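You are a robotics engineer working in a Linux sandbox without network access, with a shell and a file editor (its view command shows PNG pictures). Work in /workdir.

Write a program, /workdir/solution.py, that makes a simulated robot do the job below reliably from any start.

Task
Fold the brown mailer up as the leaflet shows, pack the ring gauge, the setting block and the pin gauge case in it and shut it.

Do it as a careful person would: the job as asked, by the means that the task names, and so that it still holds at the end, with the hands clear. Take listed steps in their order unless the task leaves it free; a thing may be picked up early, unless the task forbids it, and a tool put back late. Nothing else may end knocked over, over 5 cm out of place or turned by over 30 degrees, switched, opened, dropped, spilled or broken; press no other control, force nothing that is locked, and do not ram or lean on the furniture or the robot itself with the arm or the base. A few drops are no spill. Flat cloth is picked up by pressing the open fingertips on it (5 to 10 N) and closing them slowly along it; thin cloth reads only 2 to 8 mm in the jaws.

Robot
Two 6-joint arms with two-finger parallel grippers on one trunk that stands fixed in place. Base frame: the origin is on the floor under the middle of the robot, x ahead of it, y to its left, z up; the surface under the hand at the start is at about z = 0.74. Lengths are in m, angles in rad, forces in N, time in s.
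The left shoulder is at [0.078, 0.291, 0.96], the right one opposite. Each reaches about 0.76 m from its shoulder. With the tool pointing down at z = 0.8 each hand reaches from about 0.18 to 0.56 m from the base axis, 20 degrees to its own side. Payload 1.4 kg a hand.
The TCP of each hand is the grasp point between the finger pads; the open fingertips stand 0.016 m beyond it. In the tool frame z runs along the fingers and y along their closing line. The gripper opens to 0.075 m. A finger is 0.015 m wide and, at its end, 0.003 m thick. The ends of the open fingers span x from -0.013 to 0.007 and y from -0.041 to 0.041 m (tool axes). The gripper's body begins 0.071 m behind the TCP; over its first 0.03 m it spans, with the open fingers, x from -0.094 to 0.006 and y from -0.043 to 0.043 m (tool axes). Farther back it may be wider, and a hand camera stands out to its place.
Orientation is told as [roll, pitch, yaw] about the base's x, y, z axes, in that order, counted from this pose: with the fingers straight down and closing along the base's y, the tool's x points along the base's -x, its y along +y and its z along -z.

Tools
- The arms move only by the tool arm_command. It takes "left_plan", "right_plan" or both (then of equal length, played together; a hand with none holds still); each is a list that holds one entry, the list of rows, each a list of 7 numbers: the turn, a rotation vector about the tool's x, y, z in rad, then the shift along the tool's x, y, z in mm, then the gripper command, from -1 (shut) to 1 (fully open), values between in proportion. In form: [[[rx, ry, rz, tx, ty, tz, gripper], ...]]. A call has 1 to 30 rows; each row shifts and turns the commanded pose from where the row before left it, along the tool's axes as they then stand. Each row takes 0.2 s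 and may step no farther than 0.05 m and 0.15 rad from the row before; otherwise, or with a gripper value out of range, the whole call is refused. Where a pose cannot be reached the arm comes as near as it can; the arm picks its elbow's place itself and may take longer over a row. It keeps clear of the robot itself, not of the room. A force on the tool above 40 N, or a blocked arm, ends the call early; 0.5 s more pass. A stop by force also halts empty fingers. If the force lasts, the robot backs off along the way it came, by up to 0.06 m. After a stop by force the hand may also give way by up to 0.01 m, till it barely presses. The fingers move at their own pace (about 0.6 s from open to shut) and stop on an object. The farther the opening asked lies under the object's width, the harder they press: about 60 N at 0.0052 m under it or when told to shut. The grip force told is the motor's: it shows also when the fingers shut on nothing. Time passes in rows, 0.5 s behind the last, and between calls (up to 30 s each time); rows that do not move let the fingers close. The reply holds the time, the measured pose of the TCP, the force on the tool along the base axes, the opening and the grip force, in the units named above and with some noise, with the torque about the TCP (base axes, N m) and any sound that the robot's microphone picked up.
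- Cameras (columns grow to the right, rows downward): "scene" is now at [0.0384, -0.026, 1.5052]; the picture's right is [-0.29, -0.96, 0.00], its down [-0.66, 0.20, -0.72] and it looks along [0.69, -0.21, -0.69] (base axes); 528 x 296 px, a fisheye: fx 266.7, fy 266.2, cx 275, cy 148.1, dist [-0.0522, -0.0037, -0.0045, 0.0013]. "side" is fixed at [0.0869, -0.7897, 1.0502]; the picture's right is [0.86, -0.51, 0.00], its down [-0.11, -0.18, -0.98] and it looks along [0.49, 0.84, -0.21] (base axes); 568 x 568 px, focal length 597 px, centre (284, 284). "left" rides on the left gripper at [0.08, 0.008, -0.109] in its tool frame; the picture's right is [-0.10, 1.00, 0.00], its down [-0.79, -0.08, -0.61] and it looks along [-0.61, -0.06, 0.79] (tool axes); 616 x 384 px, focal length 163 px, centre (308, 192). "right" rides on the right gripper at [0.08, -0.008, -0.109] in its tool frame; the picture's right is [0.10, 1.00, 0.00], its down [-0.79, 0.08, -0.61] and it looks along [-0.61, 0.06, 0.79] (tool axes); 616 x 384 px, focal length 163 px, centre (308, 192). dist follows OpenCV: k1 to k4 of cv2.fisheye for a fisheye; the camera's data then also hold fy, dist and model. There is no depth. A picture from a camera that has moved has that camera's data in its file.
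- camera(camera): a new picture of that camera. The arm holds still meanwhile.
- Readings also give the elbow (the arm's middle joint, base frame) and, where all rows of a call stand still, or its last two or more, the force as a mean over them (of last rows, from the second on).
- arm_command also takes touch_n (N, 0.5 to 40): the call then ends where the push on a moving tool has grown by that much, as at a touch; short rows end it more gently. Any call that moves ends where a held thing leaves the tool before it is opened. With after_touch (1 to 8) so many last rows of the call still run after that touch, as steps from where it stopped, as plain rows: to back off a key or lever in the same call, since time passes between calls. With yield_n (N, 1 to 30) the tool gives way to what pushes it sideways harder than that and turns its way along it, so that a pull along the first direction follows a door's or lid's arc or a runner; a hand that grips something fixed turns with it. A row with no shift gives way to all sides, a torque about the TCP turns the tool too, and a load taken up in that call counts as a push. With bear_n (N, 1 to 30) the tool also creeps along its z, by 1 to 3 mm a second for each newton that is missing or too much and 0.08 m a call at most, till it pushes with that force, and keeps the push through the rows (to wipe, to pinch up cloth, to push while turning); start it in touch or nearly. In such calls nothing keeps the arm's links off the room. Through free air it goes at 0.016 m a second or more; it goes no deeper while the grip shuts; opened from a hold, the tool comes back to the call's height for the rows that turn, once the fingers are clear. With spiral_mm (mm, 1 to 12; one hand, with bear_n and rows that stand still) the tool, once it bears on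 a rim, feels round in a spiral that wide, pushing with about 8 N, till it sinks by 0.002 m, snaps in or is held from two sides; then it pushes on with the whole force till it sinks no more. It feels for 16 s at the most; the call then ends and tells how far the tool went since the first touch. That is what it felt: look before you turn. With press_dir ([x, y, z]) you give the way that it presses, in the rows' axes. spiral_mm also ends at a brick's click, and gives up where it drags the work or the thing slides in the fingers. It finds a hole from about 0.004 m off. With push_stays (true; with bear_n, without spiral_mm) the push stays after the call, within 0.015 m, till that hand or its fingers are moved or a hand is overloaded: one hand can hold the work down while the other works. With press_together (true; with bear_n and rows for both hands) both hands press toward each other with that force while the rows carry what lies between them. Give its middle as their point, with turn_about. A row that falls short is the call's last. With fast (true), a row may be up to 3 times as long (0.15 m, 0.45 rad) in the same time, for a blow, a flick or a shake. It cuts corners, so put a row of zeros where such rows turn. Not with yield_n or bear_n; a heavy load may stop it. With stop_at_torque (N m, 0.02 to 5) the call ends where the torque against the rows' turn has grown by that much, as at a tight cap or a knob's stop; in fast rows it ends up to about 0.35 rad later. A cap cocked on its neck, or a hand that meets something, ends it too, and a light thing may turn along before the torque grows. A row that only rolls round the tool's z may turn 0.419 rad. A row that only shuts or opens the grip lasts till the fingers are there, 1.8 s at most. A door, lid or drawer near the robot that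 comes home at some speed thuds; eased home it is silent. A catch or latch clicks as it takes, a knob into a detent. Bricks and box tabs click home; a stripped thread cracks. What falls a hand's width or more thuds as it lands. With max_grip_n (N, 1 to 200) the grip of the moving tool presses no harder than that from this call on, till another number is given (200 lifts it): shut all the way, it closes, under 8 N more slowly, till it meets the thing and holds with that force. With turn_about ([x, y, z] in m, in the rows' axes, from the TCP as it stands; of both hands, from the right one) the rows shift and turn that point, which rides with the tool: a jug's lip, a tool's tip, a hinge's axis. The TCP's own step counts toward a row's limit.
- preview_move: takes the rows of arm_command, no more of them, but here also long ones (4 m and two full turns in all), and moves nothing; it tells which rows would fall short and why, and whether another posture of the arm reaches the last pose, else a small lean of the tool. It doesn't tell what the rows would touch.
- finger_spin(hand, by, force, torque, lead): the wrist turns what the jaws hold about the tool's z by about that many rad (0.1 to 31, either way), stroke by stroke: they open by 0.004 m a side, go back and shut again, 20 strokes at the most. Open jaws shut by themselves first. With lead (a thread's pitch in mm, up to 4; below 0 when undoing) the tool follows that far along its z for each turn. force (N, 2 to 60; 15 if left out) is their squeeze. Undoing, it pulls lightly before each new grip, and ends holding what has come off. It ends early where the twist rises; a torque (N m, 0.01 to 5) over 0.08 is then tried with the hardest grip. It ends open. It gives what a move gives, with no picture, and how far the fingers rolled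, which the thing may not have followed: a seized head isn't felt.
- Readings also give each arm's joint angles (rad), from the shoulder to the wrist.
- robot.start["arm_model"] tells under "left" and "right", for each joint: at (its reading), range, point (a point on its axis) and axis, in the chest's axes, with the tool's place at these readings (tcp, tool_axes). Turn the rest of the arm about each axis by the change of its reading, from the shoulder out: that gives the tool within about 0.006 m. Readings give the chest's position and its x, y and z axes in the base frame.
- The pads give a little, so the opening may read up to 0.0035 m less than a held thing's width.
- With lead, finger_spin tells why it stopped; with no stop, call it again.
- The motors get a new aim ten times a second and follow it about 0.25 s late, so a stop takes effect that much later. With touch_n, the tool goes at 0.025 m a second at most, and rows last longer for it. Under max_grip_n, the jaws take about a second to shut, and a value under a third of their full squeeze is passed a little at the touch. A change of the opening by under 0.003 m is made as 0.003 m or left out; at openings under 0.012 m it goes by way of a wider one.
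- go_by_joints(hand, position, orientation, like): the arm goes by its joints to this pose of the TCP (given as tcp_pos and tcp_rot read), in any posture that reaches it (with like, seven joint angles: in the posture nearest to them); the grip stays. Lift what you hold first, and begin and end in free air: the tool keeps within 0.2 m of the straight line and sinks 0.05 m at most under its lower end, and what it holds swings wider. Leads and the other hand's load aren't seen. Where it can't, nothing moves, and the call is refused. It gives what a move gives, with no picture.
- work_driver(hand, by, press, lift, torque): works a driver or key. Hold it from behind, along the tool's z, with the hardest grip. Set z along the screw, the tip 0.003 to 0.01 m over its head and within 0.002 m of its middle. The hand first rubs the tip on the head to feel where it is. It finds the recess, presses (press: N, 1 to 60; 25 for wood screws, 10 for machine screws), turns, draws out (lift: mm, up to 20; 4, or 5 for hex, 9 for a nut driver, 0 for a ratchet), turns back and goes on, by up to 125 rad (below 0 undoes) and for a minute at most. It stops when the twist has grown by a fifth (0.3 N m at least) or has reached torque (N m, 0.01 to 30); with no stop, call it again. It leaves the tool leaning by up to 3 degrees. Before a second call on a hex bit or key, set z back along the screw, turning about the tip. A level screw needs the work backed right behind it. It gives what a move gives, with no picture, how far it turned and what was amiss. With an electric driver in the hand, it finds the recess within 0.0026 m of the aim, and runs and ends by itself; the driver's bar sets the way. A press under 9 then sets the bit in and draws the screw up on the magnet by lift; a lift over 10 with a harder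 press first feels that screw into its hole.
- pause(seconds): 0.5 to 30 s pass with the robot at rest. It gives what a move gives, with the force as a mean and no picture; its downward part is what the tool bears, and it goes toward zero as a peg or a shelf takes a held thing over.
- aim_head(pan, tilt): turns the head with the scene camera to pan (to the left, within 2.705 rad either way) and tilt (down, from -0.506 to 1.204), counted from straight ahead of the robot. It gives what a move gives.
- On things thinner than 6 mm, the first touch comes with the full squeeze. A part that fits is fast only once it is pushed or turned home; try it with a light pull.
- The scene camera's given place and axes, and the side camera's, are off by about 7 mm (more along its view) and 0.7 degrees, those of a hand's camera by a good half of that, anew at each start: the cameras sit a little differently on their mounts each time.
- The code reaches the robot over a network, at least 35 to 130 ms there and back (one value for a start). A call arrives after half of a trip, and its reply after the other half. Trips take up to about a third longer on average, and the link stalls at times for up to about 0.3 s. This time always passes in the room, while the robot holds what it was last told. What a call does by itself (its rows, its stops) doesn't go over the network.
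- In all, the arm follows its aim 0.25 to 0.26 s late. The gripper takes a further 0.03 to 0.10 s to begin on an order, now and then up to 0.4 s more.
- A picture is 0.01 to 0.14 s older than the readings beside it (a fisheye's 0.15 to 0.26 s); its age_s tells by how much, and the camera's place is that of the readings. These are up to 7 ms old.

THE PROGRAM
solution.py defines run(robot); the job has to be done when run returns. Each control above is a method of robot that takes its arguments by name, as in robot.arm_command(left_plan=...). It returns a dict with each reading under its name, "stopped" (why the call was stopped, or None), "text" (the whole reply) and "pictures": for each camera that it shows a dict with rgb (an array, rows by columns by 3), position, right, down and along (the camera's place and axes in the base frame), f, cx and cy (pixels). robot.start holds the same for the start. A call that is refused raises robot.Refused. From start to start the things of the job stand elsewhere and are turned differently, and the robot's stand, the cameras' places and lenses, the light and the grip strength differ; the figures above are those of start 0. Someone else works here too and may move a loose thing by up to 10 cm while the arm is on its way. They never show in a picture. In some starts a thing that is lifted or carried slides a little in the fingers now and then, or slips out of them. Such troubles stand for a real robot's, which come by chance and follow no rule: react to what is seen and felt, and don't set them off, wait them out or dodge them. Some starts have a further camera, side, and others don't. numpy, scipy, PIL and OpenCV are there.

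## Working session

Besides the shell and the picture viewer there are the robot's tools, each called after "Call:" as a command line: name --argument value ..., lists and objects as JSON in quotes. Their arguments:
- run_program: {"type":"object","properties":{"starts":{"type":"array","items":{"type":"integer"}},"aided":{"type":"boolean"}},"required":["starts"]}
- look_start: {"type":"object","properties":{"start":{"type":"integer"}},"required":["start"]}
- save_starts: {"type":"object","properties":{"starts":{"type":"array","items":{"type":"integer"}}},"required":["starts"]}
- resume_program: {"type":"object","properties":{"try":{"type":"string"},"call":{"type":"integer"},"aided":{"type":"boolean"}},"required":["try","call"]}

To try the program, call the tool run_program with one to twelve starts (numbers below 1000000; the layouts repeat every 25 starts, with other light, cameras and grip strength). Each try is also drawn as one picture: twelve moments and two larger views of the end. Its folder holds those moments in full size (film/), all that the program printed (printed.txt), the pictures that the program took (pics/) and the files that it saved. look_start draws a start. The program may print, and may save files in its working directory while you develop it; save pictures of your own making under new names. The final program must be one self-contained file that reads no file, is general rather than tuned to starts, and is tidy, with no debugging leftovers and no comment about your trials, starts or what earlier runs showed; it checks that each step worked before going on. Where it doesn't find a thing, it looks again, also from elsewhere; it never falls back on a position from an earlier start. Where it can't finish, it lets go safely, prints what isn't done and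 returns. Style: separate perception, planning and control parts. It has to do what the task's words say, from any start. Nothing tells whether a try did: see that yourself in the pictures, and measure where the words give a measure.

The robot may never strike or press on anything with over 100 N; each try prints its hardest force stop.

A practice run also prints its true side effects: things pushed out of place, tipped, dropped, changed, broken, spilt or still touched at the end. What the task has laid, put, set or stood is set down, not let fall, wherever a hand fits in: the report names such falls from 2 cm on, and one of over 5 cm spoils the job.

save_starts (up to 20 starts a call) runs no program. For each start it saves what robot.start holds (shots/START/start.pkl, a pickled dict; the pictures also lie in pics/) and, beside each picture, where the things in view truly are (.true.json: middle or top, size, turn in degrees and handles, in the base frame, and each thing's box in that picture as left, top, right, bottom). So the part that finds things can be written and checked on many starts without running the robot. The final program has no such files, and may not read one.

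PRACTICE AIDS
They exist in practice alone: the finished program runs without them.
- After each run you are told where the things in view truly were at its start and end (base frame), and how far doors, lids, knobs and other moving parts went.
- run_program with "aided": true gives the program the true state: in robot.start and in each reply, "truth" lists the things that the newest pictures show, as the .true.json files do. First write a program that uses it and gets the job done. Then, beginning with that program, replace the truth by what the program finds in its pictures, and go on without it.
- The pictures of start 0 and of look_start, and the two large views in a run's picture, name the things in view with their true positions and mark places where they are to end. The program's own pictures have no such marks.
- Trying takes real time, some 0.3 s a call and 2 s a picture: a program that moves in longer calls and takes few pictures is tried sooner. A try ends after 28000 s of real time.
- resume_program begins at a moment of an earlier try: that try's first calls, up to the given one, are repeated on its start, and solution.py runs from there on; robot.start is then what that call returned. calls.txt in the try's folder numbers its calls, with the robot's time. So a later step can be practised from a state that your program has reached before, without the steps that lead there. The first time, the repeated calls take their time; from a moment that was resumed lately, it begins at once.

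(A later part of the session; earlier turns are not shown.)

```bash
cd /workdir; cat src/e_control.py; cat dev/hooks.py; cat dev/b.sh
```

```text
# ----------------------------------------------------------------------------------------------------------------
# Control
# ----------------------------------------------------------------------------------------------------------------

JOINT_FRICTION = vec(0.3, 0.95, 0.75, 0.75, 0.6, 0.45)      # degrees that a joint trails its command
JOINT_STIFFNESS = vec(76, 76, 76, 11, 11.5, 10)             # N m per rad
ROW_SHIFT, ROW_TURN, CALL_ROWS = 49, 0.147, 30


class Arm:
    """Turns the true poses wanted of one hand into rows for its soft, slightly misread joints."""

    def __init__(self, hand, calibration, reply):
        self.hand, self.calibration = hand, calibration
        self.contact = FINGERTIP
        self.restart(reply, 1000 * reply[hand + '_width'])

    @property
    def offsets(self):
        return self.calibration.offsets[self.hand]

    def true_tcp(self, reply):
        return forward(self.hand, read_joints(reply, self.hand) + self.offsets)

    def restart(self, reply, width):
        """Takes the measured pose as the commanded one, as the robot does after a stop."""
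        tcp = self.true_tcp(reply)
        self.command = read_tcp(reply, self.hand)
        self.aim = Way(tcp.point(FINGERTIP), tcp.R, width)
        self.lead = np.zeros(6)

    def give(self, q, force):
        """How far the joints give under a force at the point of contact."""
        if not force.any():
            return np.zeros(6)
        tip = forward(self.hand, q).point(self.contact)
        levers = [(forward(self.hand, q + 0.01 * e).point(self.contact) - tip) / np.radians(0.01) for e in np.eye(6)]
        return np.degrees(np.array(levers) @ force / 1000 / JOINT_STIFFNESS)

    def row(self, way):
        q = way.joints(self.hand)[0]
        self.lead = np.clip(self.lead + 2 * (q - self.aim.joints(self.hand)[0]), -JOINT_FRICTION, JOINT_FRICTION)
        step = self.command.inverse().then(forward(self.hand, q - self.offsets + self.lead + self.give(q, way.force)))
        spin = Rotation.from_matrix(step.R).as_rotvec()
        part = 1 / max(1, np.linalg.norm(step.p) / ROW_SHIFT, np.linalg.norm(spin) / ROW_TURN)
        self.command, self.aim = self.command.then(nudge(part * np.r_[step.p, np.degrees(spin)])), way
        return [float(v) for v in (*(part * spin), *(part * step.p), np.clip(2 * way.width / OPEN - 1, -1, 1))]


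class Hands:
    """Moves both hands along waypoints in the table frame."""

    def __init__(self, robot, calibration):
        self.robot, self.reply = robot, robot.start
        self.arms = {hand: Arm(hand, calibration, self.reply) for hand in SIDE}
        self.carrying = None
        self.clicks = 0

    def aim(self, hand):
        return self.arms[hand].aim

    def tip(self, hand):
        return self.arms[hand].true_tcp(self.reply).point(FINGERTIP)

    def tips(self):
        return {hand: self.tip(hand) for hand in SIDE}

    def width(self, hand):
        return 1000 * self.reply[hand + '_width']

    def grips(self, hand, width):
        return abs(self.width(hand) + 1 - width) < 5 and self.reply[hand + '_grip_force'] > 10

    def sample(self, goals, step):
        """Splits a list of goals, each with a waypoint for every moving hand, into steps of one row."""
        last = {hand: self.aim(hand) for hand in goals[0]}
        path = []
        for goal in goals:
            goal, count = {hand: way.within_reach(hand) for hand, way in goal.items()}, 1
            for hand in goal:
                a, b = last[hand], goal[hand]
                spin = np.degrees(Rotation.from_matrix(a.R.T @ b.R).magnitude())
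                count = max(count, np.linalg.norm(b.tip - a.tip) / step, spin / min(6, 2 + step / 4),
                            np.linalg.norm(b.force - a.force) / 3, abs(b.width - a.width) / step / 2)
            count = int(np.ceil(count - 1e-6))
            path += [{hand: last[hand].toward(goal[hand], (i + 1) / count).within_reach(hand) for hand in goal}
                     for i in range(count)]
            last = goal
        return path

    def move(self, ways, step=30, grip=None):
        """Passes the waypoints of one or both hands together, at most step mm a row. The other hand keeps pressing."""
        path = self.sample([dict(zip(ways, goal)) for goal in zip(*ways.values())], step)
        holding = {hand: self.aim(hand) for hand in SIDE if hand not in ways and self.aim(hand).force.any()}
        while path:
            try:
                done = self.play(path[:CALL_ROWS], {'max_grip_n': grip} if grip else {})
            finally:
                if any(not self.aim(hand).force.any() for hand in holding):
                    self.play(self.sample([holding], 10)[:CALL_ROWS], {})
            path = path[done:] and self.sample(path[done:], step)

    def play(self, path, options):
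        """Makes one call and tells how many of its rows are done. A stop slackens both arms."""
        plans = {hand + '_plan': [[self.arms[hand].row(point[hand]) for point in path]] for hand in path[0]}
        self.reply = self.robot.arm_command(**plans, **options)
        self.clicks += self.reply['text'].count('click')
        stopped = self.reply['stopped'] or ('out of reach' if 'out of reach' in self.reply['text'] else '')
        if not stopped:
            return len(path)
        row = re.search(r'row (\d+)', stopped)
        done = int(row.group(1)) if row else len(path)
        for hand in SIDE:
            self.restart(hand, path[done - 1].get(hand, self.aim(hand)).width)
        if 'left the tool' not in stopped:
            raise Mishap('a move fell short: ' + stopped)
        if self.carrying:
            (name, _, _), self.carrying = self.carrying, None
            raise Mishap(f'the {name} slipped out of the fingers')
        return done

    def restart(self, hand, width):
        """Commands the pose that a hand is in, since a stop leaves its command unknown."""
        reply = self.reply
        self.arms[hand].restart(reply, width)
        with suppress(self.robot.Refused):
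            self.reply = self.robot.go_by_joints(hand=hand, position=list(reply[hand + '_tcp_pos']),
                                                 orientation=list(reply[hand + '_tcp_rot']), like=list(reply[hand + '_joint angles']))

    def follow(self, ways, step, axes=(1, 1, 1)):
        """Like move, but adds to each waypoint what the tip missed the ones before by."""
        bias = {hand: np.zeros(3) for hand in ways}
        for goal in zip(*ways.values()):
            self.move({hand: [way.shifted(*bias[hand])] for hand, way in zip(ways, goal)}, step)
            for hand, way in zip(ways, goal):
                bias[hand] += 0.8 * (way.tip - self.tip(hand)) * axes
                bias[hand] /= max(1, np.linalg.norm(bias[hand]) / 22)

    def perform(self, hand, frame, strokes):
        """Plays strokes that are told for the left hand in a frame."""
        for stroke in strokes:
            self.move({hand: [way.for_hand(hand).out_of(frame) for way in stroke.ways]}, stroke.step, stroke.grip)
            if stroke.stray and np.linalg.norm(self.tip(hand) - self.aim(hand).tip) > stroke.stray:
                raise Mishap('the finger slipped off the card')
            if stroke.dwell:
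                self.robot.pause(seconds=stroke.dwell)

    def back_off(self, hand):
        """Stops pressing, opens the jaws and draws the fingers out the way they point."""
        arm = self.arms[hand]
        arm.contact, tcp = FINGERTIP, arm.true_tcp(self.reply)
        here = Way(tcp.point(FINGERTIP), tcp.R, arm.aim.width)
        width = OPEN if self.width(hand) > 1.5 * CARD else 4 * CARD
        free = here.opened(width).shifted(0, 0, (width - self.width(hand)) / 2 * abs(tcp.R[2, 1]))
        self.move({hand: [here, free]}, 8, 200)
        if here.tip[2] < 120:
            away = free.shifted(*(-45 * tcp.R[:, 2]))
            self.move({hand: [away, away.shifted(0, 0, max(0, 120 - away.tip[2]))]}, 12)


# ---- development hooks (never part of the final program) ----
import pickle, glob, os, sys, time, traceback
FINE = False
LOG = open('log.txt', 'w')
def say(*a): print(*a, file=LOG, flush=True)
TRUE = {'front wall': 'front', 'back wall': 'back', 'lid': 'lid', 'tuck flap': 'tuck'}
SHORT = {'front': 'F', 'back': 'B', 'lid': 'Lid', 'tuck': 'T'}
for _s in SIDE:
    for _t, _n, _k in [('front ear', 'front ear', 'fe'), ('back ear', 'back ear', 'be'), ('outer wall', 'outer', 'o'), ('wall top', 'ridge', 't'), ('inner wall', 'inner', 'i'), ('lid wing', 'wing', 'w')]:
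        TRUE[f'{_s} {_t}'] = f'{_s} {_n}'; SHORT[f'{_s} {_n}'] = _s[0].upper() + _k
def things(tr): return tr['things'] if isinstance(tr, dict) else tr
def ints(v): return '(' + ' '.join('%.0f' % (x + 0.0) for x in np.round(v) + 0.0) + ')'
def enc(v):
    if isinstance(v, tuple) and hasattr(v, '_fields'): return ('@', type(v).__name__, [enc(x) for x in v])
    if isinstance(v, dict): return {k: enc(x) for k, x in v.items()}
    if isinstance(v, (list, tuple)): return type(v)(enc(x) for x in v)
    return v
def dec(v):
    if isinstance(v, tuple) and len(v) == 3 and isinstance(v[0], str) and v[0] == '@': return globals()[v[1]](*[dec(x) for x in v[2]])
    if isinstance(v, dict): return {k: dec(x) for k, x in v.items()}
    if isinstance(v, (list, tuple)): return type(v)(dec(x) for x in v)
    return v
def fields(o, skip): return {k: enc(v) for k, v in o.__dict__.items() if k not in skip and not callable(v)}

class Spy:
    def __init__(s, robot):
        s.robot, s.start, s.Refused = robot, robot.start, robot.Refused
        s.n = 0; s.ang = {}; s.when = {}; s.true = None; s.items = {}; s.G = None; s.shown = {}; s.pics = []; s.job = None; s.z = (0, 0)
        s.see(robot.start)
    def pose(s): return flat_pose((s.G or TABLE).then(flat_frame(*s.true)))
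    def item(s, name):
        t = s.items[name]; return (s.G or TABLE).then(Frame(to_table(t['centre']) - [0, 0, 8], turn(2, t['yaw'])))
    def see(s, r):
        if not r.get('truth'): return ''
        T = {t['name']: t for t in things(r['truth'])}; out = []
        for n, k in TRUE.items():
            if 'brown mailer ' + n in T: s.ang[k] = T['brown mailer ' + n]['now']; s.when[k] = s.n
        s.items.update({n: T[n] for n in GAUGES if n in T})
        m = T.get('brown mailer'); now = {SHORT[k]: ('%.1f' % v if FINE else '%.0f' % (round(v) + 0.0)) for k, v in s.ang.items()}
        if m:
            s.true = vec(m['centre'][0] * 1000, m['centre'][1] * 1000, (m['yaw'] + 180) % 180 - 90)
            now['box'] = ints(s.pose()) + ('' if m['tilt'] < 1 else 't%.0f' % m['tilt'])
        now.update({n.split()[0]: ints([*s.item(n).p, t['yaw'], t['tilt']]) for n, t in s.items.items()})
        out = ['%s=%s' % (k, v) for k, v in now.items() if s.shown.get(k, '0') != v]; s.shown = now
        return '   >> ' + ' '.join(out) if out else ''
    def __getattr__(s, name):
        def call(**k):
            try: r = getattr(s.robot, name)(**k)
            except s.Refused as e: say('!! refused', name, e); raise
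            finally: s.n += 1
            news = s.see(r); s.last = r
            if name == 'arm_command':
                line = ''
                for h in SIDE:
                    if h + '_plan' in k:
                        A = s.job.hands.arms[h]; box = s.job.box or TABLE; tip = A.true_tcp(r).point(FINGERTIP)
                        tilt = np.degrees(Rotation.from_matrix(box.R.T @ A.true_tcp(r).R @ A.aim.R.T @ box.R).as_rotvec())
                        line += ' | %s%d %s e%s F%s w%.0f' % (h[0], len(k[h + '_plan'][0]), ints(box.local(A.aim.tip)), ints((tip - A.aim.tip) @ box.R), ints(r[h + '_wrist_force']), 1000 * r[h + '_width']) + (' a' + ints(tilt) if np.abs(tilt).max() > 2.5 else '')
                say('#%d' % s.n + line + news)
                odd = [l for l in r['text'].split('\n') if l and not l.startswith(('time', 'left_', 'right_', 'chest', 'head pan', 'left joints', 'right joints', 'truth', 'stops so far'))]
                if odd or r['stopped']: say('!! #%d' % s.n, [o[:140] for o in odd])
            elif name == 'camera':
                if news: say('#%d pic %s' % (s.n, k['camera']) + news)
                s.pics.append(dict(n=s.n, cam=k['camera'], pic=r['pictures'][k['camera']], reply={a: b for a, b in {**s.job.hands.reply, **r}.items() if a != 'pictures'}))
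            return r
        return call

class DevJob(Job):
    def __init__(s, robot):
        super().__init__(robot); robot.job = s; s.looks = []
    def survey(s):
        super().survey(); spy = s.robot
        if spy.true is not None: spy.G = s.box.then(flat_frame(*spy.true).inverse())
        say('* blank', ints(flat_pose(s.box)), 'bench', ints(s.bench), 'places', *[ints(flat_pose(p)) for p in s.places], 'offsets', *[ints(o) for o in s.calibration.offsets.values()])
    def look(s, expected=None, **k):
        spy = s.robot; before = dict(box=enc(s.box), angles=dict(s.angles), expected=expected, first=len(spy.pics), kw=k); t = time.time()
        result = super().look(expected, **k); line = '* look #%d %.0fs' % (spy.n, time.time() - t)
        if spy.true is not None:
            line += ' box %s err%s' % (ints(spy.pose()), ints(flat_pose(s.box) - spy.pose()))
            line += ''.join(' %s=%.0f/%s' % (SHORT[n], s.angles[n], '%.0f' % spy.ang.get(n, 0) + '?' * (spy.when.get(n, 0) < spy.n - 2)) for n in FLAT if n in (expected or {}) or abs(s.angles[n] - spy.ang.get(n, 0)) > 8)
            s.looks.append(dict(before, last=len(spy.pics), pose=spy.pose(), true=dict(spy.ang), fresh=[n for n in FLAT if spy.when.get(n, 0) >= spy.n - 2], n=spy.n, step=s.step_name, items={n: enc(spy.item(n)) for n in spy.items}))
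            if USE_TRUTH: s.box = flat_frame(*spy.pose()); s.angles.update({n: a for n, a in spy.ang.items() if spy.when[n] >= spy.n - 2})
        else: line += ' box %s' % ints(flat_pose(s.box)) + ''.join(' %s=%.0f' % (SHORT[n], s.angles[n]) for n in expected or {})
        say(line); return result
    def locate(s, name, *a, **k):
        result = super().locate(name, *a, **k); spy = s.robot
        if name in spy.items and name in s.gauges: say('* locate', name, ints(flat_pose(s.gauges[name])), 'err', ints((flat_pose(s.gauges[name]) - flat_pose(spy.item(name)) + [0, 0, 90]) % [1e9, 1e9, 180] * [0, 0, 1] - [0, 0, 90] + (s.gauges[name].p - spy.item(name).p) * [1, 1, 0]))
        return result
    def seek_in_tray(s, name, camera):
        found = super().seek_in_tray(name, camera); spy = s.robot
        if found or camera != 'scene': say('* tray', camera, name, found and ints(flat_pose(s.box.inverse().then(found))), 'true', name in spy.items and ints(flat_pose(flat_frame(*spy.pose()).inverse().then(spy.item(name)))))
        return found
    def state(s):
        spy = s.robot
        return dict(job=fields(s, ('robot', 'calibration', 'hands', 'looks')), cal=fields(s.calibration, ('sights',)), hands=fields(s.hands, ('robot', 'reply', 'arms')),
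                    arms={h: fields(A, ('calibration',)) for h, A in s.hands.arms.items()}, spy=fields(spy, ('robot', 'start', 'Refused', 'pics', 'job', 'last')),
                    time=s.hands.reply['time'], q=np.r_[s.hands.reply['left_joint angles'], s.hands.reply['right_joint angles']])
    def restore(s, st):
        s.__dict__.update(dec(st['job'])); s.calibration.__dict__.update(dec(st['cal'])); s.hands.__dict__.update(dec(st['hands'])); s.robot.__dict__.update(dec(st['spy']))
        for h, A in s.hands.arms.items(): A.__dict__.update(dec(st['arms'][h]))

_print = print
def print(*a, **k):
    _print(*a, **k)
    if 'file' not in k: say('* PRINT', *a)

def run(robot):
    spy = Spy(robot); job = DevJob(spy); states = []; first = 0; t0 = time.time()
    if robot.start['time'] > 0:
        q = np.r_[robot.start['left_joint angles'], robot.start['right_joint angles']]
        for f in sorted(glob.glob('/workdir/runs/*/marks.pkl'))[::-1]:
            found = [st for st in pickle.load(open(f, 'rb')) if abs((st['time'] or robot.start['time']) - robot.start['time']) < 15 and np.abs(st['q'] - q).max() < 0.004]
            if found: job.restore(found[-1]); first = [n for n, _ in job.steps()].index(found[-1]['done']) + 1; say('* restored', f, first); break
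        else: raise RuntimeError('no state')
    try:
        for name, step in [('experiment', lambda: experiment(job))] if 'experiment' in globals() else job.steps()[first:]:
            job.step_name = name; say('* == %s (resume at %d; %.0f s real)' % (name, spy.n, time.time() - t0))
            try: step()
            except (Trouble, robot.Refused) as trouble:
                print(f'Could not {name}: {trouble}'); job.picture('scene'); job.give_up() if hasattr(job, 'give_up') else job.recover(); return
            states.append(dict(job.state(), done=name))
            if name == STOP_AFTER: break
        print('DONE')
    except Exception: say('* CRASH', traceback.format_exc()); raise
    finally:
        say('* end', spy.n, ' '.join('%s=%.0f' % (SHORT[k], v) for k, v in spy.ang.items()))
        pickle.dump(states, open('marks.pkl', 'wb'))
        pickle.dump(dict(pics=spy.pics, looks=job.looks, cal=fields(job.calibration, ('sights',))), open('looks.pkl', 'wb'))
TRIES, MISHAPS = 3, 2
#!/bin/bash
# b.sh final | b.sh TRUTH(0/1) ["stop after step"] [experiment file]
cd /workdir; export LC_ALL=C
if [ "$1" = final ]; then cat src/*.py > solution.py; else (cat src/*.py; echo "USE_TRUTH, STOP_AFTER = $1, '$2'"; cat dev/hooks.py $3) > solution.py; fi
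python3 -c "import ast;ast.parse(open('/workdir/solution.py').read())"; wc -l solution.py
```

```bash
cd /workdir; cat src/d_plan.py
```

```text
# ----------------------------------------------------------------------------------------------------------------
# Planning: strokes in the box frame. All are told for the left hand; the right hand plays them mirrored.
# ----------------------------------------------------------------------------------------------------------------

UP, NO_FORCE, MIRROR = vec(0, 0, 1), vec(0, 0, 0), vec(1, -1, 1)
OPEN = 75.0
PAD = 7                 # half the width of a fingertip
HINGE_X, WALL_Y, WALL_HEIGHT, LID_LENGTH = 61.5, 100, 74.5, 119


class Way(namedtuple('Way', 'tip R width force', defaults=(0.0, NO_FORCE))):
    """A waypoint: the point between the fingertips, the tool's axes, the opening and the force to press with."""

    def shifted(self, *shift):
        return self._replace(tip=self.tip + shift)

    def pressing(self, *force):
        return self._replace(force=vec(*force))

    def opened(self, width):
        return self._replace(width=float(width))

    def out_of(self, frame):
        """The same waypoint, given in a frame, told in that frame's parent."""
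        return Way(frame.point(self.tip), frame.R @ self.R, self.width, frame.R @ self.force)

    def for_hand(self, hand):
        flip = MIRROR if hand == 'right' else np.ones(3)
        return Way(self.tip * flip, self.R * np.outer(flip, flip), self.width, self.force * flip)

    def toward(self, other, part):
        spin = Rotation.from_matrix(self.R.T @ other.R).as_rotvec()
        return Way(self.tip + (other.tip - self.tip) * part, self.R @ Rotation.from_rotvec(spin * part).as_matrix(),
                   self.width + (other.width - self.width) * part, self.force + (other.force - self.force) * part)

    def joints(self, hand):
        return inverse(hand, Frame(self.tip - self.R @ FINGERTIP, self.R))

    def within_reach(self, hand):
        """The same waypoint, leaned as little as is needed to keep the joints off their ends."""
        way = self
        for _ in range(20):
            if way.joints(hand)[1] > 4:
                break
            leaned = (way._replace(R=turn(axis, step) @ way.R) for axis in range(3) for step in (-1.5, 1.5))
            way = max(leaned, key=lambda way: way.joints(hand)[1])
        return way


# step: mm a row. grip: the most that the jaws may press. stray: how far from its aim the tip may end.
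# dwell: seconds to stay at the end, since a crease takes time to set.
Stroke = namedtuple('Stroke', 'step ways grip stray dwell', defaults=(None, None, None))


def attitude(camera, out, back):
    """Tool axes. camera: where the hand's camera stands (180 toward the robot, 90 toward the hand's own side);
    out and back: how far the hand leans to its own side and toward the robot."""
    return turn(0, -out) @ turn(1, -back) @ turn(2, camera - 180) @ TOOL_DOWN


def way(tip, lean, width=0, force=NO_FORCE):
    return Way(vec(*tip), attitude(*lean), float(width), vec(*force))


def sweep(first, last, step):
    return np.linspace(first, last, int(np.ceil(abs(last - first) / step)) + 1)


PARK = way((370, 345, 265), (180, -12, 15))                 # in the table frame: out of the head camera's view
LOOK_OUT = way((340, 250, 220), (180, 0, 20), OPEN)         # in the table frame: a second place to look from
STANDBY = way((0, 240, 120), (110, 28, 8), 70)
CALIBRATION_WAYS = [way(tip, lean, OPEN) for tip, lean in (
    ((20, 170, 110), (180, 0, 0)), ((50, 60, 90), (180, 10, 30)), ((60, 180, 100), (180, 55, 12)),
    ((0, 60, 100), (235, 30, 15)), ((10, 40, 80), (140, 15, 25)), ((-40, 110, 90), (90, 10, 10)),
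    ((10, 190, 110), (90, 42, 0)), ((70, 180, 100), (72, 45, 22)), ((70, 130, 130), (100, 65, 8)))]


def work_places(bench):
    """Where the blank has to lie to raise its lid, and where for all the rest: clear of the leaflet, the table's
    edge, the wall and the robot's own beam."""
    y = min(0, bench.left - 500)
    return [flat_frame(x, y, 0) for x in (min(max(335, bench.near + 35), bench.far - 335), max(375, bench.near + 70))]


# --- holding and dragging the flat parts

def touch_down(x, y, lean, width, force):
    """The waypoint with the lowest corner of the fingertips on flat card."""
    axes = attitude(*lean)
    return Way(vec(x, y, CARD + PAD * abs(axes[2, 0]) + (width / 2 + 3) * abs(axes[2, 1])), axes, width, vec(*force))


HOLDS = {'lid': touch_down(190, 5, (160, 35, 30), 0, (0, -3, -12)),
         'base against the back': touch_down(0, -10, (90, 30, 10), 0, (0, 0, -16)),
         'base near the beam': touch_down(0, -10, (90, 30, 3), 0, (0, 0, -16)),
         'base against the front': touch_down(5, 0, (125, 40, -10), 0, (-3, 0, -16)),
         'side': touch_down(-10, 187, (90, 41, 0), 65, (0, 0, -16))}
DRAG_FORCE = vec(0, 0, -5)


def drag_hold(hand, box):
    """Where a hand presses on the blank to drag it, in the table frame."""
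    hold = touch_down(ramp(box.p[0], 320, 20, 350, 0), 135, (80, 20, 0), 0, DRAG_FORCE).for_hand(hand)
    return hold._replace(tip=box.point(hold.tip))


def plan_hold(hold):
    free = hold.pressing(0, 0, 0)
    return [Stroke(30, [free.shifted(0, 0, z) for z in (100, 42, 5)]), Stroke(10, [hold.pressing(0, 0, hold.force[2]), hold])]


def plan_release(hold):
    free = hold.pressing(0, 0, 0)
    return [Stroke(15, [free.shifted(0, 0, z) for z in (0, 8, 50)]), Stroke(30, [free.shifted(0, 0, 100), STANDBY])]


def drag_leg(aims, tips, box, goal):
    """The next table-frame waypoints of two hands that press on the blank and drag it toward a goal."""
    def shifts(frame):
        return {hand: frame.point(box.local(tip)) - tip for hand, tip in tips.items()}
    part = min(1, 30 / max(np.linalg.norm(shift) for shift in shifts(goal).values()))
    leg = shifts(flat_frame(*(flat_pose(box) + part * (flat_pose(goal) - flat_pose(box)))))
    return {hand: [aims[hand].shifted(*shift).pressing(*(DRAG_FORCE + 2.5 * shift / max(np.linalg.norm(shift), 8)))]
            for hand, shift in leg.items()}


def close_together(box, other, slack):
    return (np.abs(flat_pose(box) - flat_pose(other)) < slack * vec(5, 9, 2)).all()


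def carried_along(box, before, after):
    """Where the blank is once two fingertips on it have gone from some places to others."""
    a, b = (np.array([tips[hand] * [1, 1, 0] for hand in SIDE]) for tips in (before, after))
    spin = turn(2, atan2(*(b[0] - b[1])[1::-1]) - atan2(*(a[0] - a[1])[1::-1]))
    return Frame(b.mean(0) - spin @ a.mean(0), spin).then(box)


# --- lifting a flap off the table by its cut edge, with the inner face of one open finger

def edge_way(hinge, outward, angle, radius, lean, width, lift=0, inward=0, down=0, deep=0):
    """lift, inward and down are forces; deep is how far the fingertip reaches past the edge."""
    radial, normal = outward * cos(angle) + UP * sin(angle), UP * cos(angle) - outward * sin(angle)
    axes = attitude(*lean)
    to_middle = -axes[:, 1] * np.sign(axes[:, 1] @ outward)
    tip = hinge + radius * radial + to_middle * width / 2 + axes[:, 2] * deep + UP * PAD * abs(axes[2, 0])
    return Way(tip, axes, width, normal * lift - radial * inward - UP * down)


def plan_catch(edge, angle, length, down, inward):
    """Brings the finger to the edge of a flap: along the table if the flap lies on or near it."""
    down *= ramp(angle, 2, 1, 4, 0.3, 9, 0.3, 10, 0)
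    beside = edge(angle, length + 8)
    slide = [edge(angle, length + 8 * (1 - k), down=down * (0.7 + 0.3 * k), inward=inward * k) for k in sweep(0, 1, 0.125)]
    return [Stroke(30, [beside.shifted(0, 0, 60), beside.shifted(0, 0, 8)]),
            Stroke(5, [beside] + slide + slide[-1:] * 2 + [edge(angle, length, down=down / 2, inward=inward)])]


def gap_under(angle, length):
    """How far a fingertip can reach below the edge of a flap that has been lifted before."""
    return np.clip(length * sin(angle), 0, 11)


def plan_wing_lift(angle):
    """Bends the lid's wing up, so that fingers can slide under the lid."""
    def edge(a, radius=65.5, **forces):
        return edge_way(vec(203, 92, 0), vec(0, 1, 0), a, radius, (180, 7 + 0.3 * a, 20), 70, deep=gap_under(angle, 65), **forces)

    def rise(first, last):
        return [edge(a, inward=ramp(a, 20, 8, 50, 5.6), lift=ramp(a, 0, 0, 14, 3)) for a in sweep(first, last, 5)]
    off = edge(25, 76)
    return [Stroke(30, [way((150, 190, 100), (180, 7, 20), 70)]), *plan_catch(edge, angle, 65.5, 6, 8),
            Stroke(8, rise(angle, 30), stray=22), Stroke(8, rise(30, 66)),
            Stroke(8, [edge(40, inward=4, lift=1), edge(25, inward=1), off, off.shifted(0, 0, 15), off.shifted(0, 0, 50)]),
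            Stroke(30, [STANDBY])]


def front_edge(angle, radius, y, width, out=5, **more):
    lean = (90, out, ramp(angle, 20, 22, 45, 24, 90, 10, 136, 8, 160, 0))
    return edge_way(vec(-HINGE_X, y, 0), vec(-1, 0, 0), angle, radius, lean, width, **more)


ABOVE_FRONT = way((-100, 150, 125), (90, 15, 7), 50)


def under_front(angle, radius=73, **forces):
    return front_edge(angle, radius, 60, ramp(angle, 25, OPEN, 50, 42), 10, deep=ramp(angle, 35, 19, 70, 14), **forces)


def plan_front_wait():
    waiting = under_front(24).shifted(-22, 0, -2)._replace(R=attitude(90, 10, 11))
    return [Stroke(30, [ABOVE_FRONT, waiting.shifted(0, 0, 70), waiting.shifted(0, 0, 20)]), Stroke(10, [waiting])]


def on_lid(angle):
    return way(vec(HINGE_X, 30, HINGE_Z) + turn(1, -angle) @ vec(140, 0, 5.5), (110, 22, 22))


def plan_rock(back, front):
    """Presses the raised lid back a little: the blank rocks on the back wall's foot, and its front leaves the table."""
    return [Stroke(30, [way((40, 150, 160), (110, 25, 15)), on_lid(back + 12)]), Stroke(6, [on_lid(back - ramp(front, 8, 14, 22, 9))])]


def plan_front_lift():
    rise = [under_front(a, inward=ramp(a, 30, 4, 55, 4, 80, 0), lift=ramp(a, 30, 3.5, 70, 4.5)) for a in sweep(24, 85, 5)]
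    return [Stroke(7, rise), Stroke(10, [under_front(70), under_front(55), under_front(42), under_front(42, 84), under_front(48, 110)]),
            Stroke(30, [ABOVE_FRONT, STANDBY])]


def plan_front_crease(angle):
    """Folds the front wall far over, since card springs about halfway back."""
    def push(a, force):
        return front_edge(a, ramp(a, 75, 73, 105, 58), -45, ramp(a, 80, 40, 130, 50), 26, lift=force, deep=ramp(a, 75, 13, 105, 0),
                          inward=min(force, ramp(a, 50, 0, 60, 2.5, 100, 2.5, 115, 0)))
    start = min(angle, 60) - 5
    return [Stroke(30, [ABOVE_FRONT, push(start, 0).shifted(-8, 0, 50)]), Stroke(12, [push(start, 0).shifted(-8, 0, 0)]),
            Stroke(8, [push(a, ramp(a, start, 0, 80, 4)) for a in sweep(start, 134, 7)]), Stroke(4, [push(150, 19)] * 4 + [push(146, 11)], dwell=8),
            Stroke(10, [push(a, ramp(a, 70, 0, 136, 4)) for a in sweep(134, 55, 8)]),
            Stroke(30, [push(55, 0).shifted(-5, 0, 50), ABOVE_FRONT, STANDBY])]


def side_edge_height(hand, angles):
    inner = PANELS[f'{hand} inner']
    return panel_frames(flat_frame(0, 0, 0), angles)[f'{hand} inner'].point(vec(*inner.outline[-1], 0))[2]


def plan_curl(height):
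    """Bends the inner side wall, whose edge is at some height, further up, so that fingers can slide under it."""
    angle = ramp(height, 0, 0, 26, 20)

    def edge(a, radius=75, **forces):
        lean = (180, ramp(a, 0, 8, 50, 23, 84, 20), 22)
        return edge_way(vec(-12, 179, 0), vec(0, 1, 0), a, radius, lean, 45, deep=gap_under(angle, 75), **forces)
    rise = [edge(a, inward=ramp(a, 25, 7, 50, 5, 84, 3), lift=ramp(a, 0, 0, 20, 2.2)) for a in sweep(angle, 84, 4)]
    return [*plan_catch(edge, angle, 75, 2.5, 9), Stroke(8, rise),
            Stroke(8, [edge(67, inward=2, lift=1), edge(50, inward=1), edge(34), edge(34, 95)]), Stroke(30, [STANDBY.shifted(0, 40, 0)])]


# --- the back wall and the lid, pushed from behind

def behind_back(angle, radius, y, lean, force=0):
    radial, normal = vec(cos(angle), 0, sin(angle)), vec(-sin(angle), 0, cos(angle))
    tip = vec(HINGE_X, y, HINGE_Z) + radius * radial - ramp(angle, 0, 1.4, 60, 4, 120, 3, 180, 1.4) * normal
    return way(tip, lean, 0, force * normal)


def plan_back_lift():
    """Slides shut fingers under the raised wing and the lid, and lifts them with the back wall."""
    def push(a, force):
        lean = (ramp(a, 15, 203, 45, 180), ramp(a, 10, 58, 25, 66, 100, 60), ramp(a, 0, 10, 60, 5, 90, 0))
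        return behind_back(a, ramp(a, 0, 140, 90, 135), ramp(a, 25, 83, 60, 72), lean, force)
    lean = (203, 54, 10)
    return [Stroke(30, [way((190, 200, 80), (180, 40, 15)), way((200, 185, 30), lean)]),
            Stroke(10, [way((200, 175, 11), lean), way((200, 122, 10), lean)]),
            Stroke(7, [way((200, 98, 12), (203, 56, 10)), way((199, 84, 18), (203, 58, 10), 0, (0, 0, 1))]),
            Stroke(4, [push(15, 2)]),
            Stroke(10, [push(a, 2) for a in sweep(20, 86, 5)]), Stroke(15, [push(a, 0) for a in sweep(75, 35, 10)]),
            Stroke(30, [push(35, 0).shifted(0, 140, 0), way((100, 260, 130), (170, 45, 10)), STANDBY])]


def plan_back_crease(angle, fully):
    """Pushes the lid over toward the front; fully, it slides down to the back wall and presses that over too."""
    def push(a, force=0):
        lean = (180, ramp(a, 55, 63, 120, 58, 150, 45), ramp(a, 0, 10, 60, 5, 90, 0))
        return behind_back(a, ramp(a, 55, 140, 95, 165), ramp(a, 55, 70, 95, 30), lean, force)

    def press(a, force):
        return behind_back(a, 57, 20, (95, 28, -5), force)
    start = min(angle, 75) - 12
    aside = [way((100, 260, 130), (170, 45, 10)), push(start)._replace(tip=push(start).tip * [1, 0, 1] + [0, 205, 0])]
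    strokes = [Stroke(30, aside), Stroke(15, [push(start)]),
               Stroke(10, [push(a, ramp(a, 50, 0, 100, 1.5)) for a in sweep(start, 125, 5)])]
    if fully:
        slide = [behind_back(130, 155, 20, (145, 48, 0), 1.5), behind_back(133, 120, 20, (110, 36, 0), 2),
                 behind_back(134, 85, 20, (100, 30, -3), 3), press(134, 4)]
        strokes += [Stroke(10, slide), Stroke(4, [press(148, 20)] * 4 + [press(142, 6)], dwell=8), Stroke(8, [press(138, 3)]),
                    Stroke(15, slide[::-1])]
    end = push(65 if fully else 50)
    return strokes + [Stroke(18, [push(a) for a in sweep(125, 65 if fully else 50, 10)]),
                      Stroke(30, [end.shifted(0, 145, 0), aside[0], STANDBY])]


def plan_back_upright():
    def push(a, y=132, force=0):
        return behind_back(a, 140, y, (180, 52, 10), force)
    return [Stroke(30, [way((70, 250, 90), (175, 50, 15)), push(52, 210), push(52)]),
            Stroke(8, [push(75), push(95, force=1)]), Stroke(5, [push(72)]),
            Stroke(30, [push(70, 210), way((70, 250, 130), (160, 45, 10)), STANDBY])]


def plan_front_upright():
    def at(x, z, force=0):
        return way((x, 60, z), (95, 22, 8), 0, (force, 0, 0))
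    return [Stroke(30, [way((-80, 170, 120), (95, 25, 8)), at(-112, 95), at(-112, 52)]),
            Stroke(6, [at(-85, 54, 0.5), at(-62, 56, 1.5)]), Stroke(4, [at(-86, 56)]), Stroke(30, [at(-92, 110), STANDBY])]


def plan_lid_push(y, z, x):
    """Bends the upright lid, or its wing, backward."""
    def at(x, y, force=0):
        return way((x, y, z), (180, ramp(y, 0, 22, 60, 10), 58), 0, (force, 0, 0))
    return [Stroke(30, [at(0, 190), at(20, y)]), Stroke(8, [at(x, y, 3)]), Stroke(10, [at(30, y)]), Stroke(30, [at(0, 190), STANDBY])]


def plan_wing_flatten():
    """Pushes the raised wing back into the lid's plane, while the back wall gives way."""
    def push(a, force=0):
        return behind_back(a, 140, 138, (180, 14, 58), -force)
    return [Stroke(30, [push(120).shifted(0, 50, 0), push(120)]), Stroke(8, [push(a, 1.5) for a in sweep(100, 45, 10)]),
            Stroke(12, [push(a) for a in sweep(55, 110, 14)]), Stroke(30, [push(120).shifted(0, 50, 0), STANDBY])]


# --- the ears

def plan_ear(end):
    """Folds the front (end -1) or back (end 1) ear in, right over to its wall."""
    def lean(a):
        if end < 0:
            return (ramp(a, 0, 253, 45, 240, 90, 240, 135, 100, 180, 90), ramp(a, 0, 36, 60, 42, 135, 45, 180, 32),
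                    ramp(a, 0, 7, 40, 16, 90, 16, 112, 24, 135, 0, 180, -18))
        return (ramp(a, 90, 195, 135, 62), ramp(a, 40, 58, 60, 54, 150, 50),
                ramp(a, 0, 30, 30, 34, 90, 34, 110, 38, 135, 24, 150, 22, 180, 28))

    def push(a, force=0, radius=44, gap=0, height=22, least_lean=0):
        wall = ramp(a, 60, 80, 150, 72)
        up, inward = vec(end * cos(wall), 0, sin(wall)), vec(-end * sin(wall), 0, cos(wall))
        radial, normal = vec(0, cos(a), 0) + sin(a) * inward, vec(0, -sin(a), 0) + cos(a) * inward
        tip = vec(end * HINGE_X, WALL_Y, HINGE_Z) + height * up + radius * radial - (6 + gap) * normal
        return way(tip, lean(max(a, least_lean)), 0, force * normal)
    beside, behind = (push(0, radius=radius, gap=36).shifted(0, 0, 10) for radius in (95, 44))
    turn_round = way((-20, 245, 100), (200, 38, 15)) if end < 0 else way((70, 265, 100), (185, 48, 22))
    back_out = [push(a, ramp(a, 100, 0, 178, 1), least_lean=140) for a in sweep(170, 60, 7.5)]
    return [Stroke(30, [turn_round, beside.shifted(0, 15, 25), beside]), Stroke(15, [behind]),
            Stroke(7, [push(a, 2) for a in sweep(0, 178, 7.5)]), Stroke(6, back_out),
            Stroke(20, [push(50, radius=90, height=30, least_lean=140)]), Stroke(30, [way((0, 230, 70), (100, 48, 8)), STANDBY])]


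def over_ears(x, z, width, down=0):
    return way((x, 98, z), (180, 0, 28), width, (0, 0, -down))


def plan_ear_clamp():
    """Pinches the back ear lightly and draws it down, which stands the back wall upright; then grips it."""
    x = 15
    held = over_ears(x, 11, 0).pressing(-2, 0, -14)
    return [Stroke(30, [way((-25, 200, 120), (180, 5, 25), 40), over_ears(-30, 110, 40), over_ears(x - 15, 80, 40)]),
            Stroke(12, [over_ears(x, 27, 40)]), Stroke(4, [over_ears(x, 27, 12)]), Stroke(3, [over_ears(x, 27, 0)] * 6, grip=6),
            Stroke(3, [over_ears(x, 14, 0, 3), over_ears(x, 11, 0, 7), over_ears(x, 11, 0, 11)]), Stroke(3, [held] * 4, grip=200)]


def plan_wall_clamp():
    def at(z, width, down=0):
        return way((5, WALL_Y, z), (180, 0, 24), width, (0, 0, -down))
    return [Stroke(30, [way((-25, 200, 120), (180, 5, 25), 40), at(110, 40).shifted(-25, 0, 0)]),
            Stroke(10, [at(70, 40), at(30, 40), at(26, 20)]), Stroke(4, [at(26, 0)] * 3 + [at(26, 0, 12)])]


def plan_unclamp(clamp):
    free = clamp.pressing(0, 0, 0)
    return [Stroke(5, [free, free.opened(34).shifted(0, 0, 2)], grip=200), Stroke(10, [over_ears(-5, 45, 34), over_ears(-20, 105, 34)]),
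            Stroke(30, [way((-25, 200, 120), (180, 5, 25), 40), STANDBY])]


# --- the side walls

def plan_roll():
    """Raises the curled side wall with one finger, rolls its inner half over the ears and pinches both halves."""
    def finger(y, z, out, back, width, force=(0, 0)):
        return way((-2, y + cos(out) * width / 2, z - sin(out) * width / 2), (180, out, back), width, (0, *force))

    def rise(a):
        slope, reach = a + ramp(a, 0, 36, 20, 45), ramp(a, 70, 30, 90, 42)
        y = 103.3 + 78 * cos(a) + reach * cos(slope) + 4 * sin(slope)
        z = HINGE_Z + 78 * sin(a) + reach * sin(slope) - 4 * cos(slope)
        return finger(y, z, ramp(a, 15, 48, 70, 15), ramp(a, 0, 10, 50, 22), ramp(a, 35, 0, 75, OPEN), (-1.2 * sin(slope), 1.2 * cos(slope)))

    def over(a):
        radius, force = ramp(a, 90, 52, 170, 56), ramp(a, 120, 3, 160, 1)
        y, z = WALL_Y - radius * sin(a) + 3 * cos(a), 76 + radius * cos(a) + 2 * sin(a)
        width = min(OPEN, 105 - y + ramp(a, 100, 26, 125, 10, 150, 0))
        return finger(y, z, ramp(a, 30, 15, 90, 3, 150, 0), 22, width, (-force * cos(a), -force * sin(a)))

    def pinch(width, z=18):
        return way((6, WALL_Y, z), (180, 0, 24), width)
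    return [Stroke(30, [finger(285, 60, 30, 0, 0), finger(268, 18, 48, 0, 0)]), Stroke(15, [finger(230, 16, 48, 0, 0)]),
            Stroke(10, [rise(a) for a in sweep(5, 90, 5)]), Stroke(8, [over(a) for a in sweep(60, 120, 10)]),
            Stroke(4, [over(a) for a in sweep(125, 170, 5)] + [pinch(0)] * 4), Stroke(4, [pinch(30, 21).shifted(6, 4, 0)])]


RIDGE_CONTACT = vec(6, 0, -62)      # where the root of the fingers meets the wall's ridge, in the tool frame
RIDGE_FORCES = 17, 23, 27, 29, 30, 30, 31, 31, 32, 32, 33, 33, 34, 34


def on_ridge(z, width, down=0):
    return way((38, 110, z), (180, -4, 36), width, (0, 0, -down))


def plan_ridge_press():
    """Presses on the ridge while the fingers close slowly on the wall."""
    return [Stroke(4, [on_ridge(28, 36)]), Stroke(3, [on_ridge(19, 36), on_ridge(17, 36, 12), on_ridge(17, 36, 12)]),
            Stroke(2, [on_ridge(17, width, 12) for width in (32, 28, 28, 24, 24, 20, 20, 16, 16, 12, 12, 0, 0)])]


def plan_ridge_cycle(force):
    """Pinching leads the tabs to their slots; with the pinch eased, the ears under the ridge can settle."""
    return [Stroke(3, [on_ridge(17, 0, force)] * 6), Stroke(3, [on_ridge(17, 16, force)] * 15)]


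def plan_ridge_release():
    return [Stroke(4, [on_ridge(17, 40, 10), on_ridge(30, 40)]), Stroke(10, [over_ears(5, 60, 40), over_ears(-20, 105, 40)]),
            Stroke(30, [way((-25, 200, 120), (180, 5, 25), 40), STANDBY])]


# --- the lid

def lid_frame(lid):
    """z runs up the lid, x out of its outer face."""
    return Frame(vec(HINGE_X, 0, WALL_HEIGHT), turn(1, -lid))


def tuck_frame(lid, tuck):
    return lid_frame(lid).then(Frame(vec(0, 0, LID_LENGTH), turn(1, -tuck)))


def bearing(way, down):
    return way._replace(force=way.force - down * UP)


def tuck_clamp_way(lid, width, y=58):
    return way((0, y, 32), (90, 52, 0), width).out_of(tuck_frame(lid, 16))


def beside_tuck(lid, y):
    return tuck_clamp_way(lid, 60, y).shifted(12, 0, 0.3 * (y - 58))


def plan_tuck_clamp(lid):
    shut = tuck_clamp_way(lid, 0)
    return [Stroke(30, [way((40, 260, 220), (120, 40, 15), 60), beside_tuck(lid, 130)]), Stroke(12, [beside_tuck(lid, 58)]),
            Stroke(4, [shut, shut, bearing(shut, 10)])]


def plan_tuck_unclamp(lid):
    clear = beside_tuck(lid, 130)
    return [Stroke(8, [tuck_clamp_way(lid, 0), tuck_clamp_way(lid, 30)]), Stroke(15, [clear, clear.shifted(-15, 60, -20)])]


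def wing_way(lid, a, force=0, radius=None, gap=0):
    """One finger pushes the wing from behind; the other then passes behind the lid, and both pinch wing and lid."""
    radius = radius or ramp(a, 60, 44, 130, 32)
    x = -radius * sin(a) + ramp(a, 0, 5 + gap, 60, 3, 90, 0, 130, -2)
    y = 92 + radius * cos(a) + ramp(a, 0, 0, 60, 3, 90, 1.4, 180, 0)
    width = ramp(a, 0, 24, 60, 54, 100, 52, 125, 42) if a < 125 else (a < 178) * max(ramp(a, 125, 12, 160, 1.4) - x, 0)
    lean = (90, ramp(y, 60, 74, 150, 66), ramp(y, 100, 0, 140, 3, 200, 12))
    return way((x + width / 2, y, 38), lean, width, (-cos(a) * force, -sin(a) * force, 0)).out_of(lid_frame(lid))


def plan_wing_approach(lid):
    return [Stroke(30, [way((60, 280, 150), (120, 40, 15), 30), wing_way(lid, 0, radius=100, gap=20), wing_way(lid, 0, gap=20)]),
            Stroke(8, [wing_way(lid, 0)])]


def wing_fold_ways(lid):
    return [wing_way(lid, a, ramp(a, 0, 0, 15, 4, 110, 4.5, 140, 0)) for a in sweep(7.5, 180, 7.5)] + [wing_way(lid, 180)] * 3


def plan_wing_release(lid):
    return [Stroke(4, [wing_way(lid, 180)]), Stroke(8, [wing_way(lid, a) for a in sweep(172.5, 60, 7.5)] + [wing_way(lid, 50, radius=100)]),
            Stroke(30, [way((0, 230, 150), (90, 40, 25))])]


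def plan_wing_trim(lid):
    """Pushes a wing, which has set too far in while it was held, out again so that it comes to rest square to the lid."""
    def at(x, y, force=NO_FORCE):
        return way((x, y, 55), (90, 4, 66), 0, force).out_of(lid_frame(lid))

    def push(a, force):
        return at(-48 * sin(a) - 9 * cos(a), 92 + 48 * cos(a) - 9 * sin(a), force * vec(cos(a), sin(a), 0))
    return [Stroke(30, [at(-105, 170), at(-95, 45)]), Stroke(10, [at(-46, 45)]),
            Stroke(5, [push(a, ramp(a, 70, 4, 100, 3, 115, 0)) for a in sweep(115, 70, 9)]),
            Stroke(10, [push(100, 0), at(-95, 72)]), Stroke(30, [at(-105, 170), STANDBY])]


def astride(point, tilt, width, force):
    """A hand that comes from the side, with its closing line tilted in the box's x-z plane and centred on a point."""
    return way((0, 0, PAD * sin(35)), (90, 35, 0), width).out_of(Frame(point, turn(1, -tilt))).pressing(*force)


def tuck_way(lid, tuck, tilt, width=None, gap=0, reach=44, clear=0, fold=0, pull=0, close=0):
    """One finger on the outside of the tuck flap, the other behind the lid. fold presses on the flap, pull along the
    lid and close on it."""
    flap, top = tuck_frame(lid, tuck), lid_frame(lid)
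    if width is None:
        width = min((HINGE_Z + reach * sin(tuck) - HINGE_Z * cos(tuck)) / cos(lid - tilt) + gap, OPEN)
    middle = flap.point([HINGE_Z + clear, 0, reach]) + vec(cos(tilt), 0, sin(tilt)) * width / 2
    return astride(middle, tilt, width, -fold * flap.R[:, 0] - pull * top.R[:, 2] - close * top.R[:, 0])


def plan_tuck_fold(lid):
    above = tuck_way(lid, 0, 22, 10, reach=95, clear=25).shifted(0, 60, 0)
    fold = [tuck_way(lid, a, ramp(a, 0, 22, 110, 8), ramp(a, 0, 10, 60, 56), reach=ramp(a, 0, 50, 50, 44),
                     clear=ramp(a, 0, 12, 40, 4, 80, 1, 100, 0), fold=ramp(a, 0, 0, 15, 4.5)) for a in sweep(0, 110, 5)]
    return [Stroke(30, [way((40, 230, 240), (90, 40, 20), 20), above, tuck_way(lid, 0, 22, 10, reach=52, clear=25)]), Stroke(6, fold)]


def plan_shut(lid):
    """Swings the lid down with the tuck flap pinched to it, lets the flap in behind the front wall and presses."""
    def swing(a, squeeze=0):
        held = tuck_way(a, ramp(a, 0, 110, 20, 116), ramp(a, lid, 8, 10, 0, 30, 2, 66, 32), gap=ramp(a, lid, 12, 15, 0),
                        pull=ramp(a, 0, 3, 35, 0.5), close=ramp(a, 15, 0, 40, 1))
        return held.opened(held.width - squeeze)

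    def press(a, tilt, width, force):
        top = lid_frame(a)
        middle = top.point([HINGE_Z, 0, LID_LENGTH - 45]) - vec(cos(tilt), 0, sin(tilt)) * width / 2
        return astride(middle, tilt, width, -force * top.R[:, 0])
    home = [press(a, ramp(a, 70, 25, 90, 15), OPEN, ramp(a, 70, 3, 90, 8)) for a in sweep(74, 90, 4)]
    return [Stroke(5, [swing(a) for a in sweep(lid, 38, 4)[1:]]), Stroke(2, [swing(38, 9)] * 6, grip=12),
            Stroke(4, [swing(a, 9) for a in sweep(38, 66, 3)]), Stroke(3, [press(67, 30, 55, 2)]),
            Stroke(4, [press(70, 25, OPEN, 3)] + home + [press(90, 15, OPEN, 10)] * 2, grip=200),
            Stroke(8, [press(a, 15, OPEN, 0) for a in (90, 75, 50)]), Stroke(30, [way((0, 250, 170), (110, 25, 10), OPEN), STANDBY])]
```

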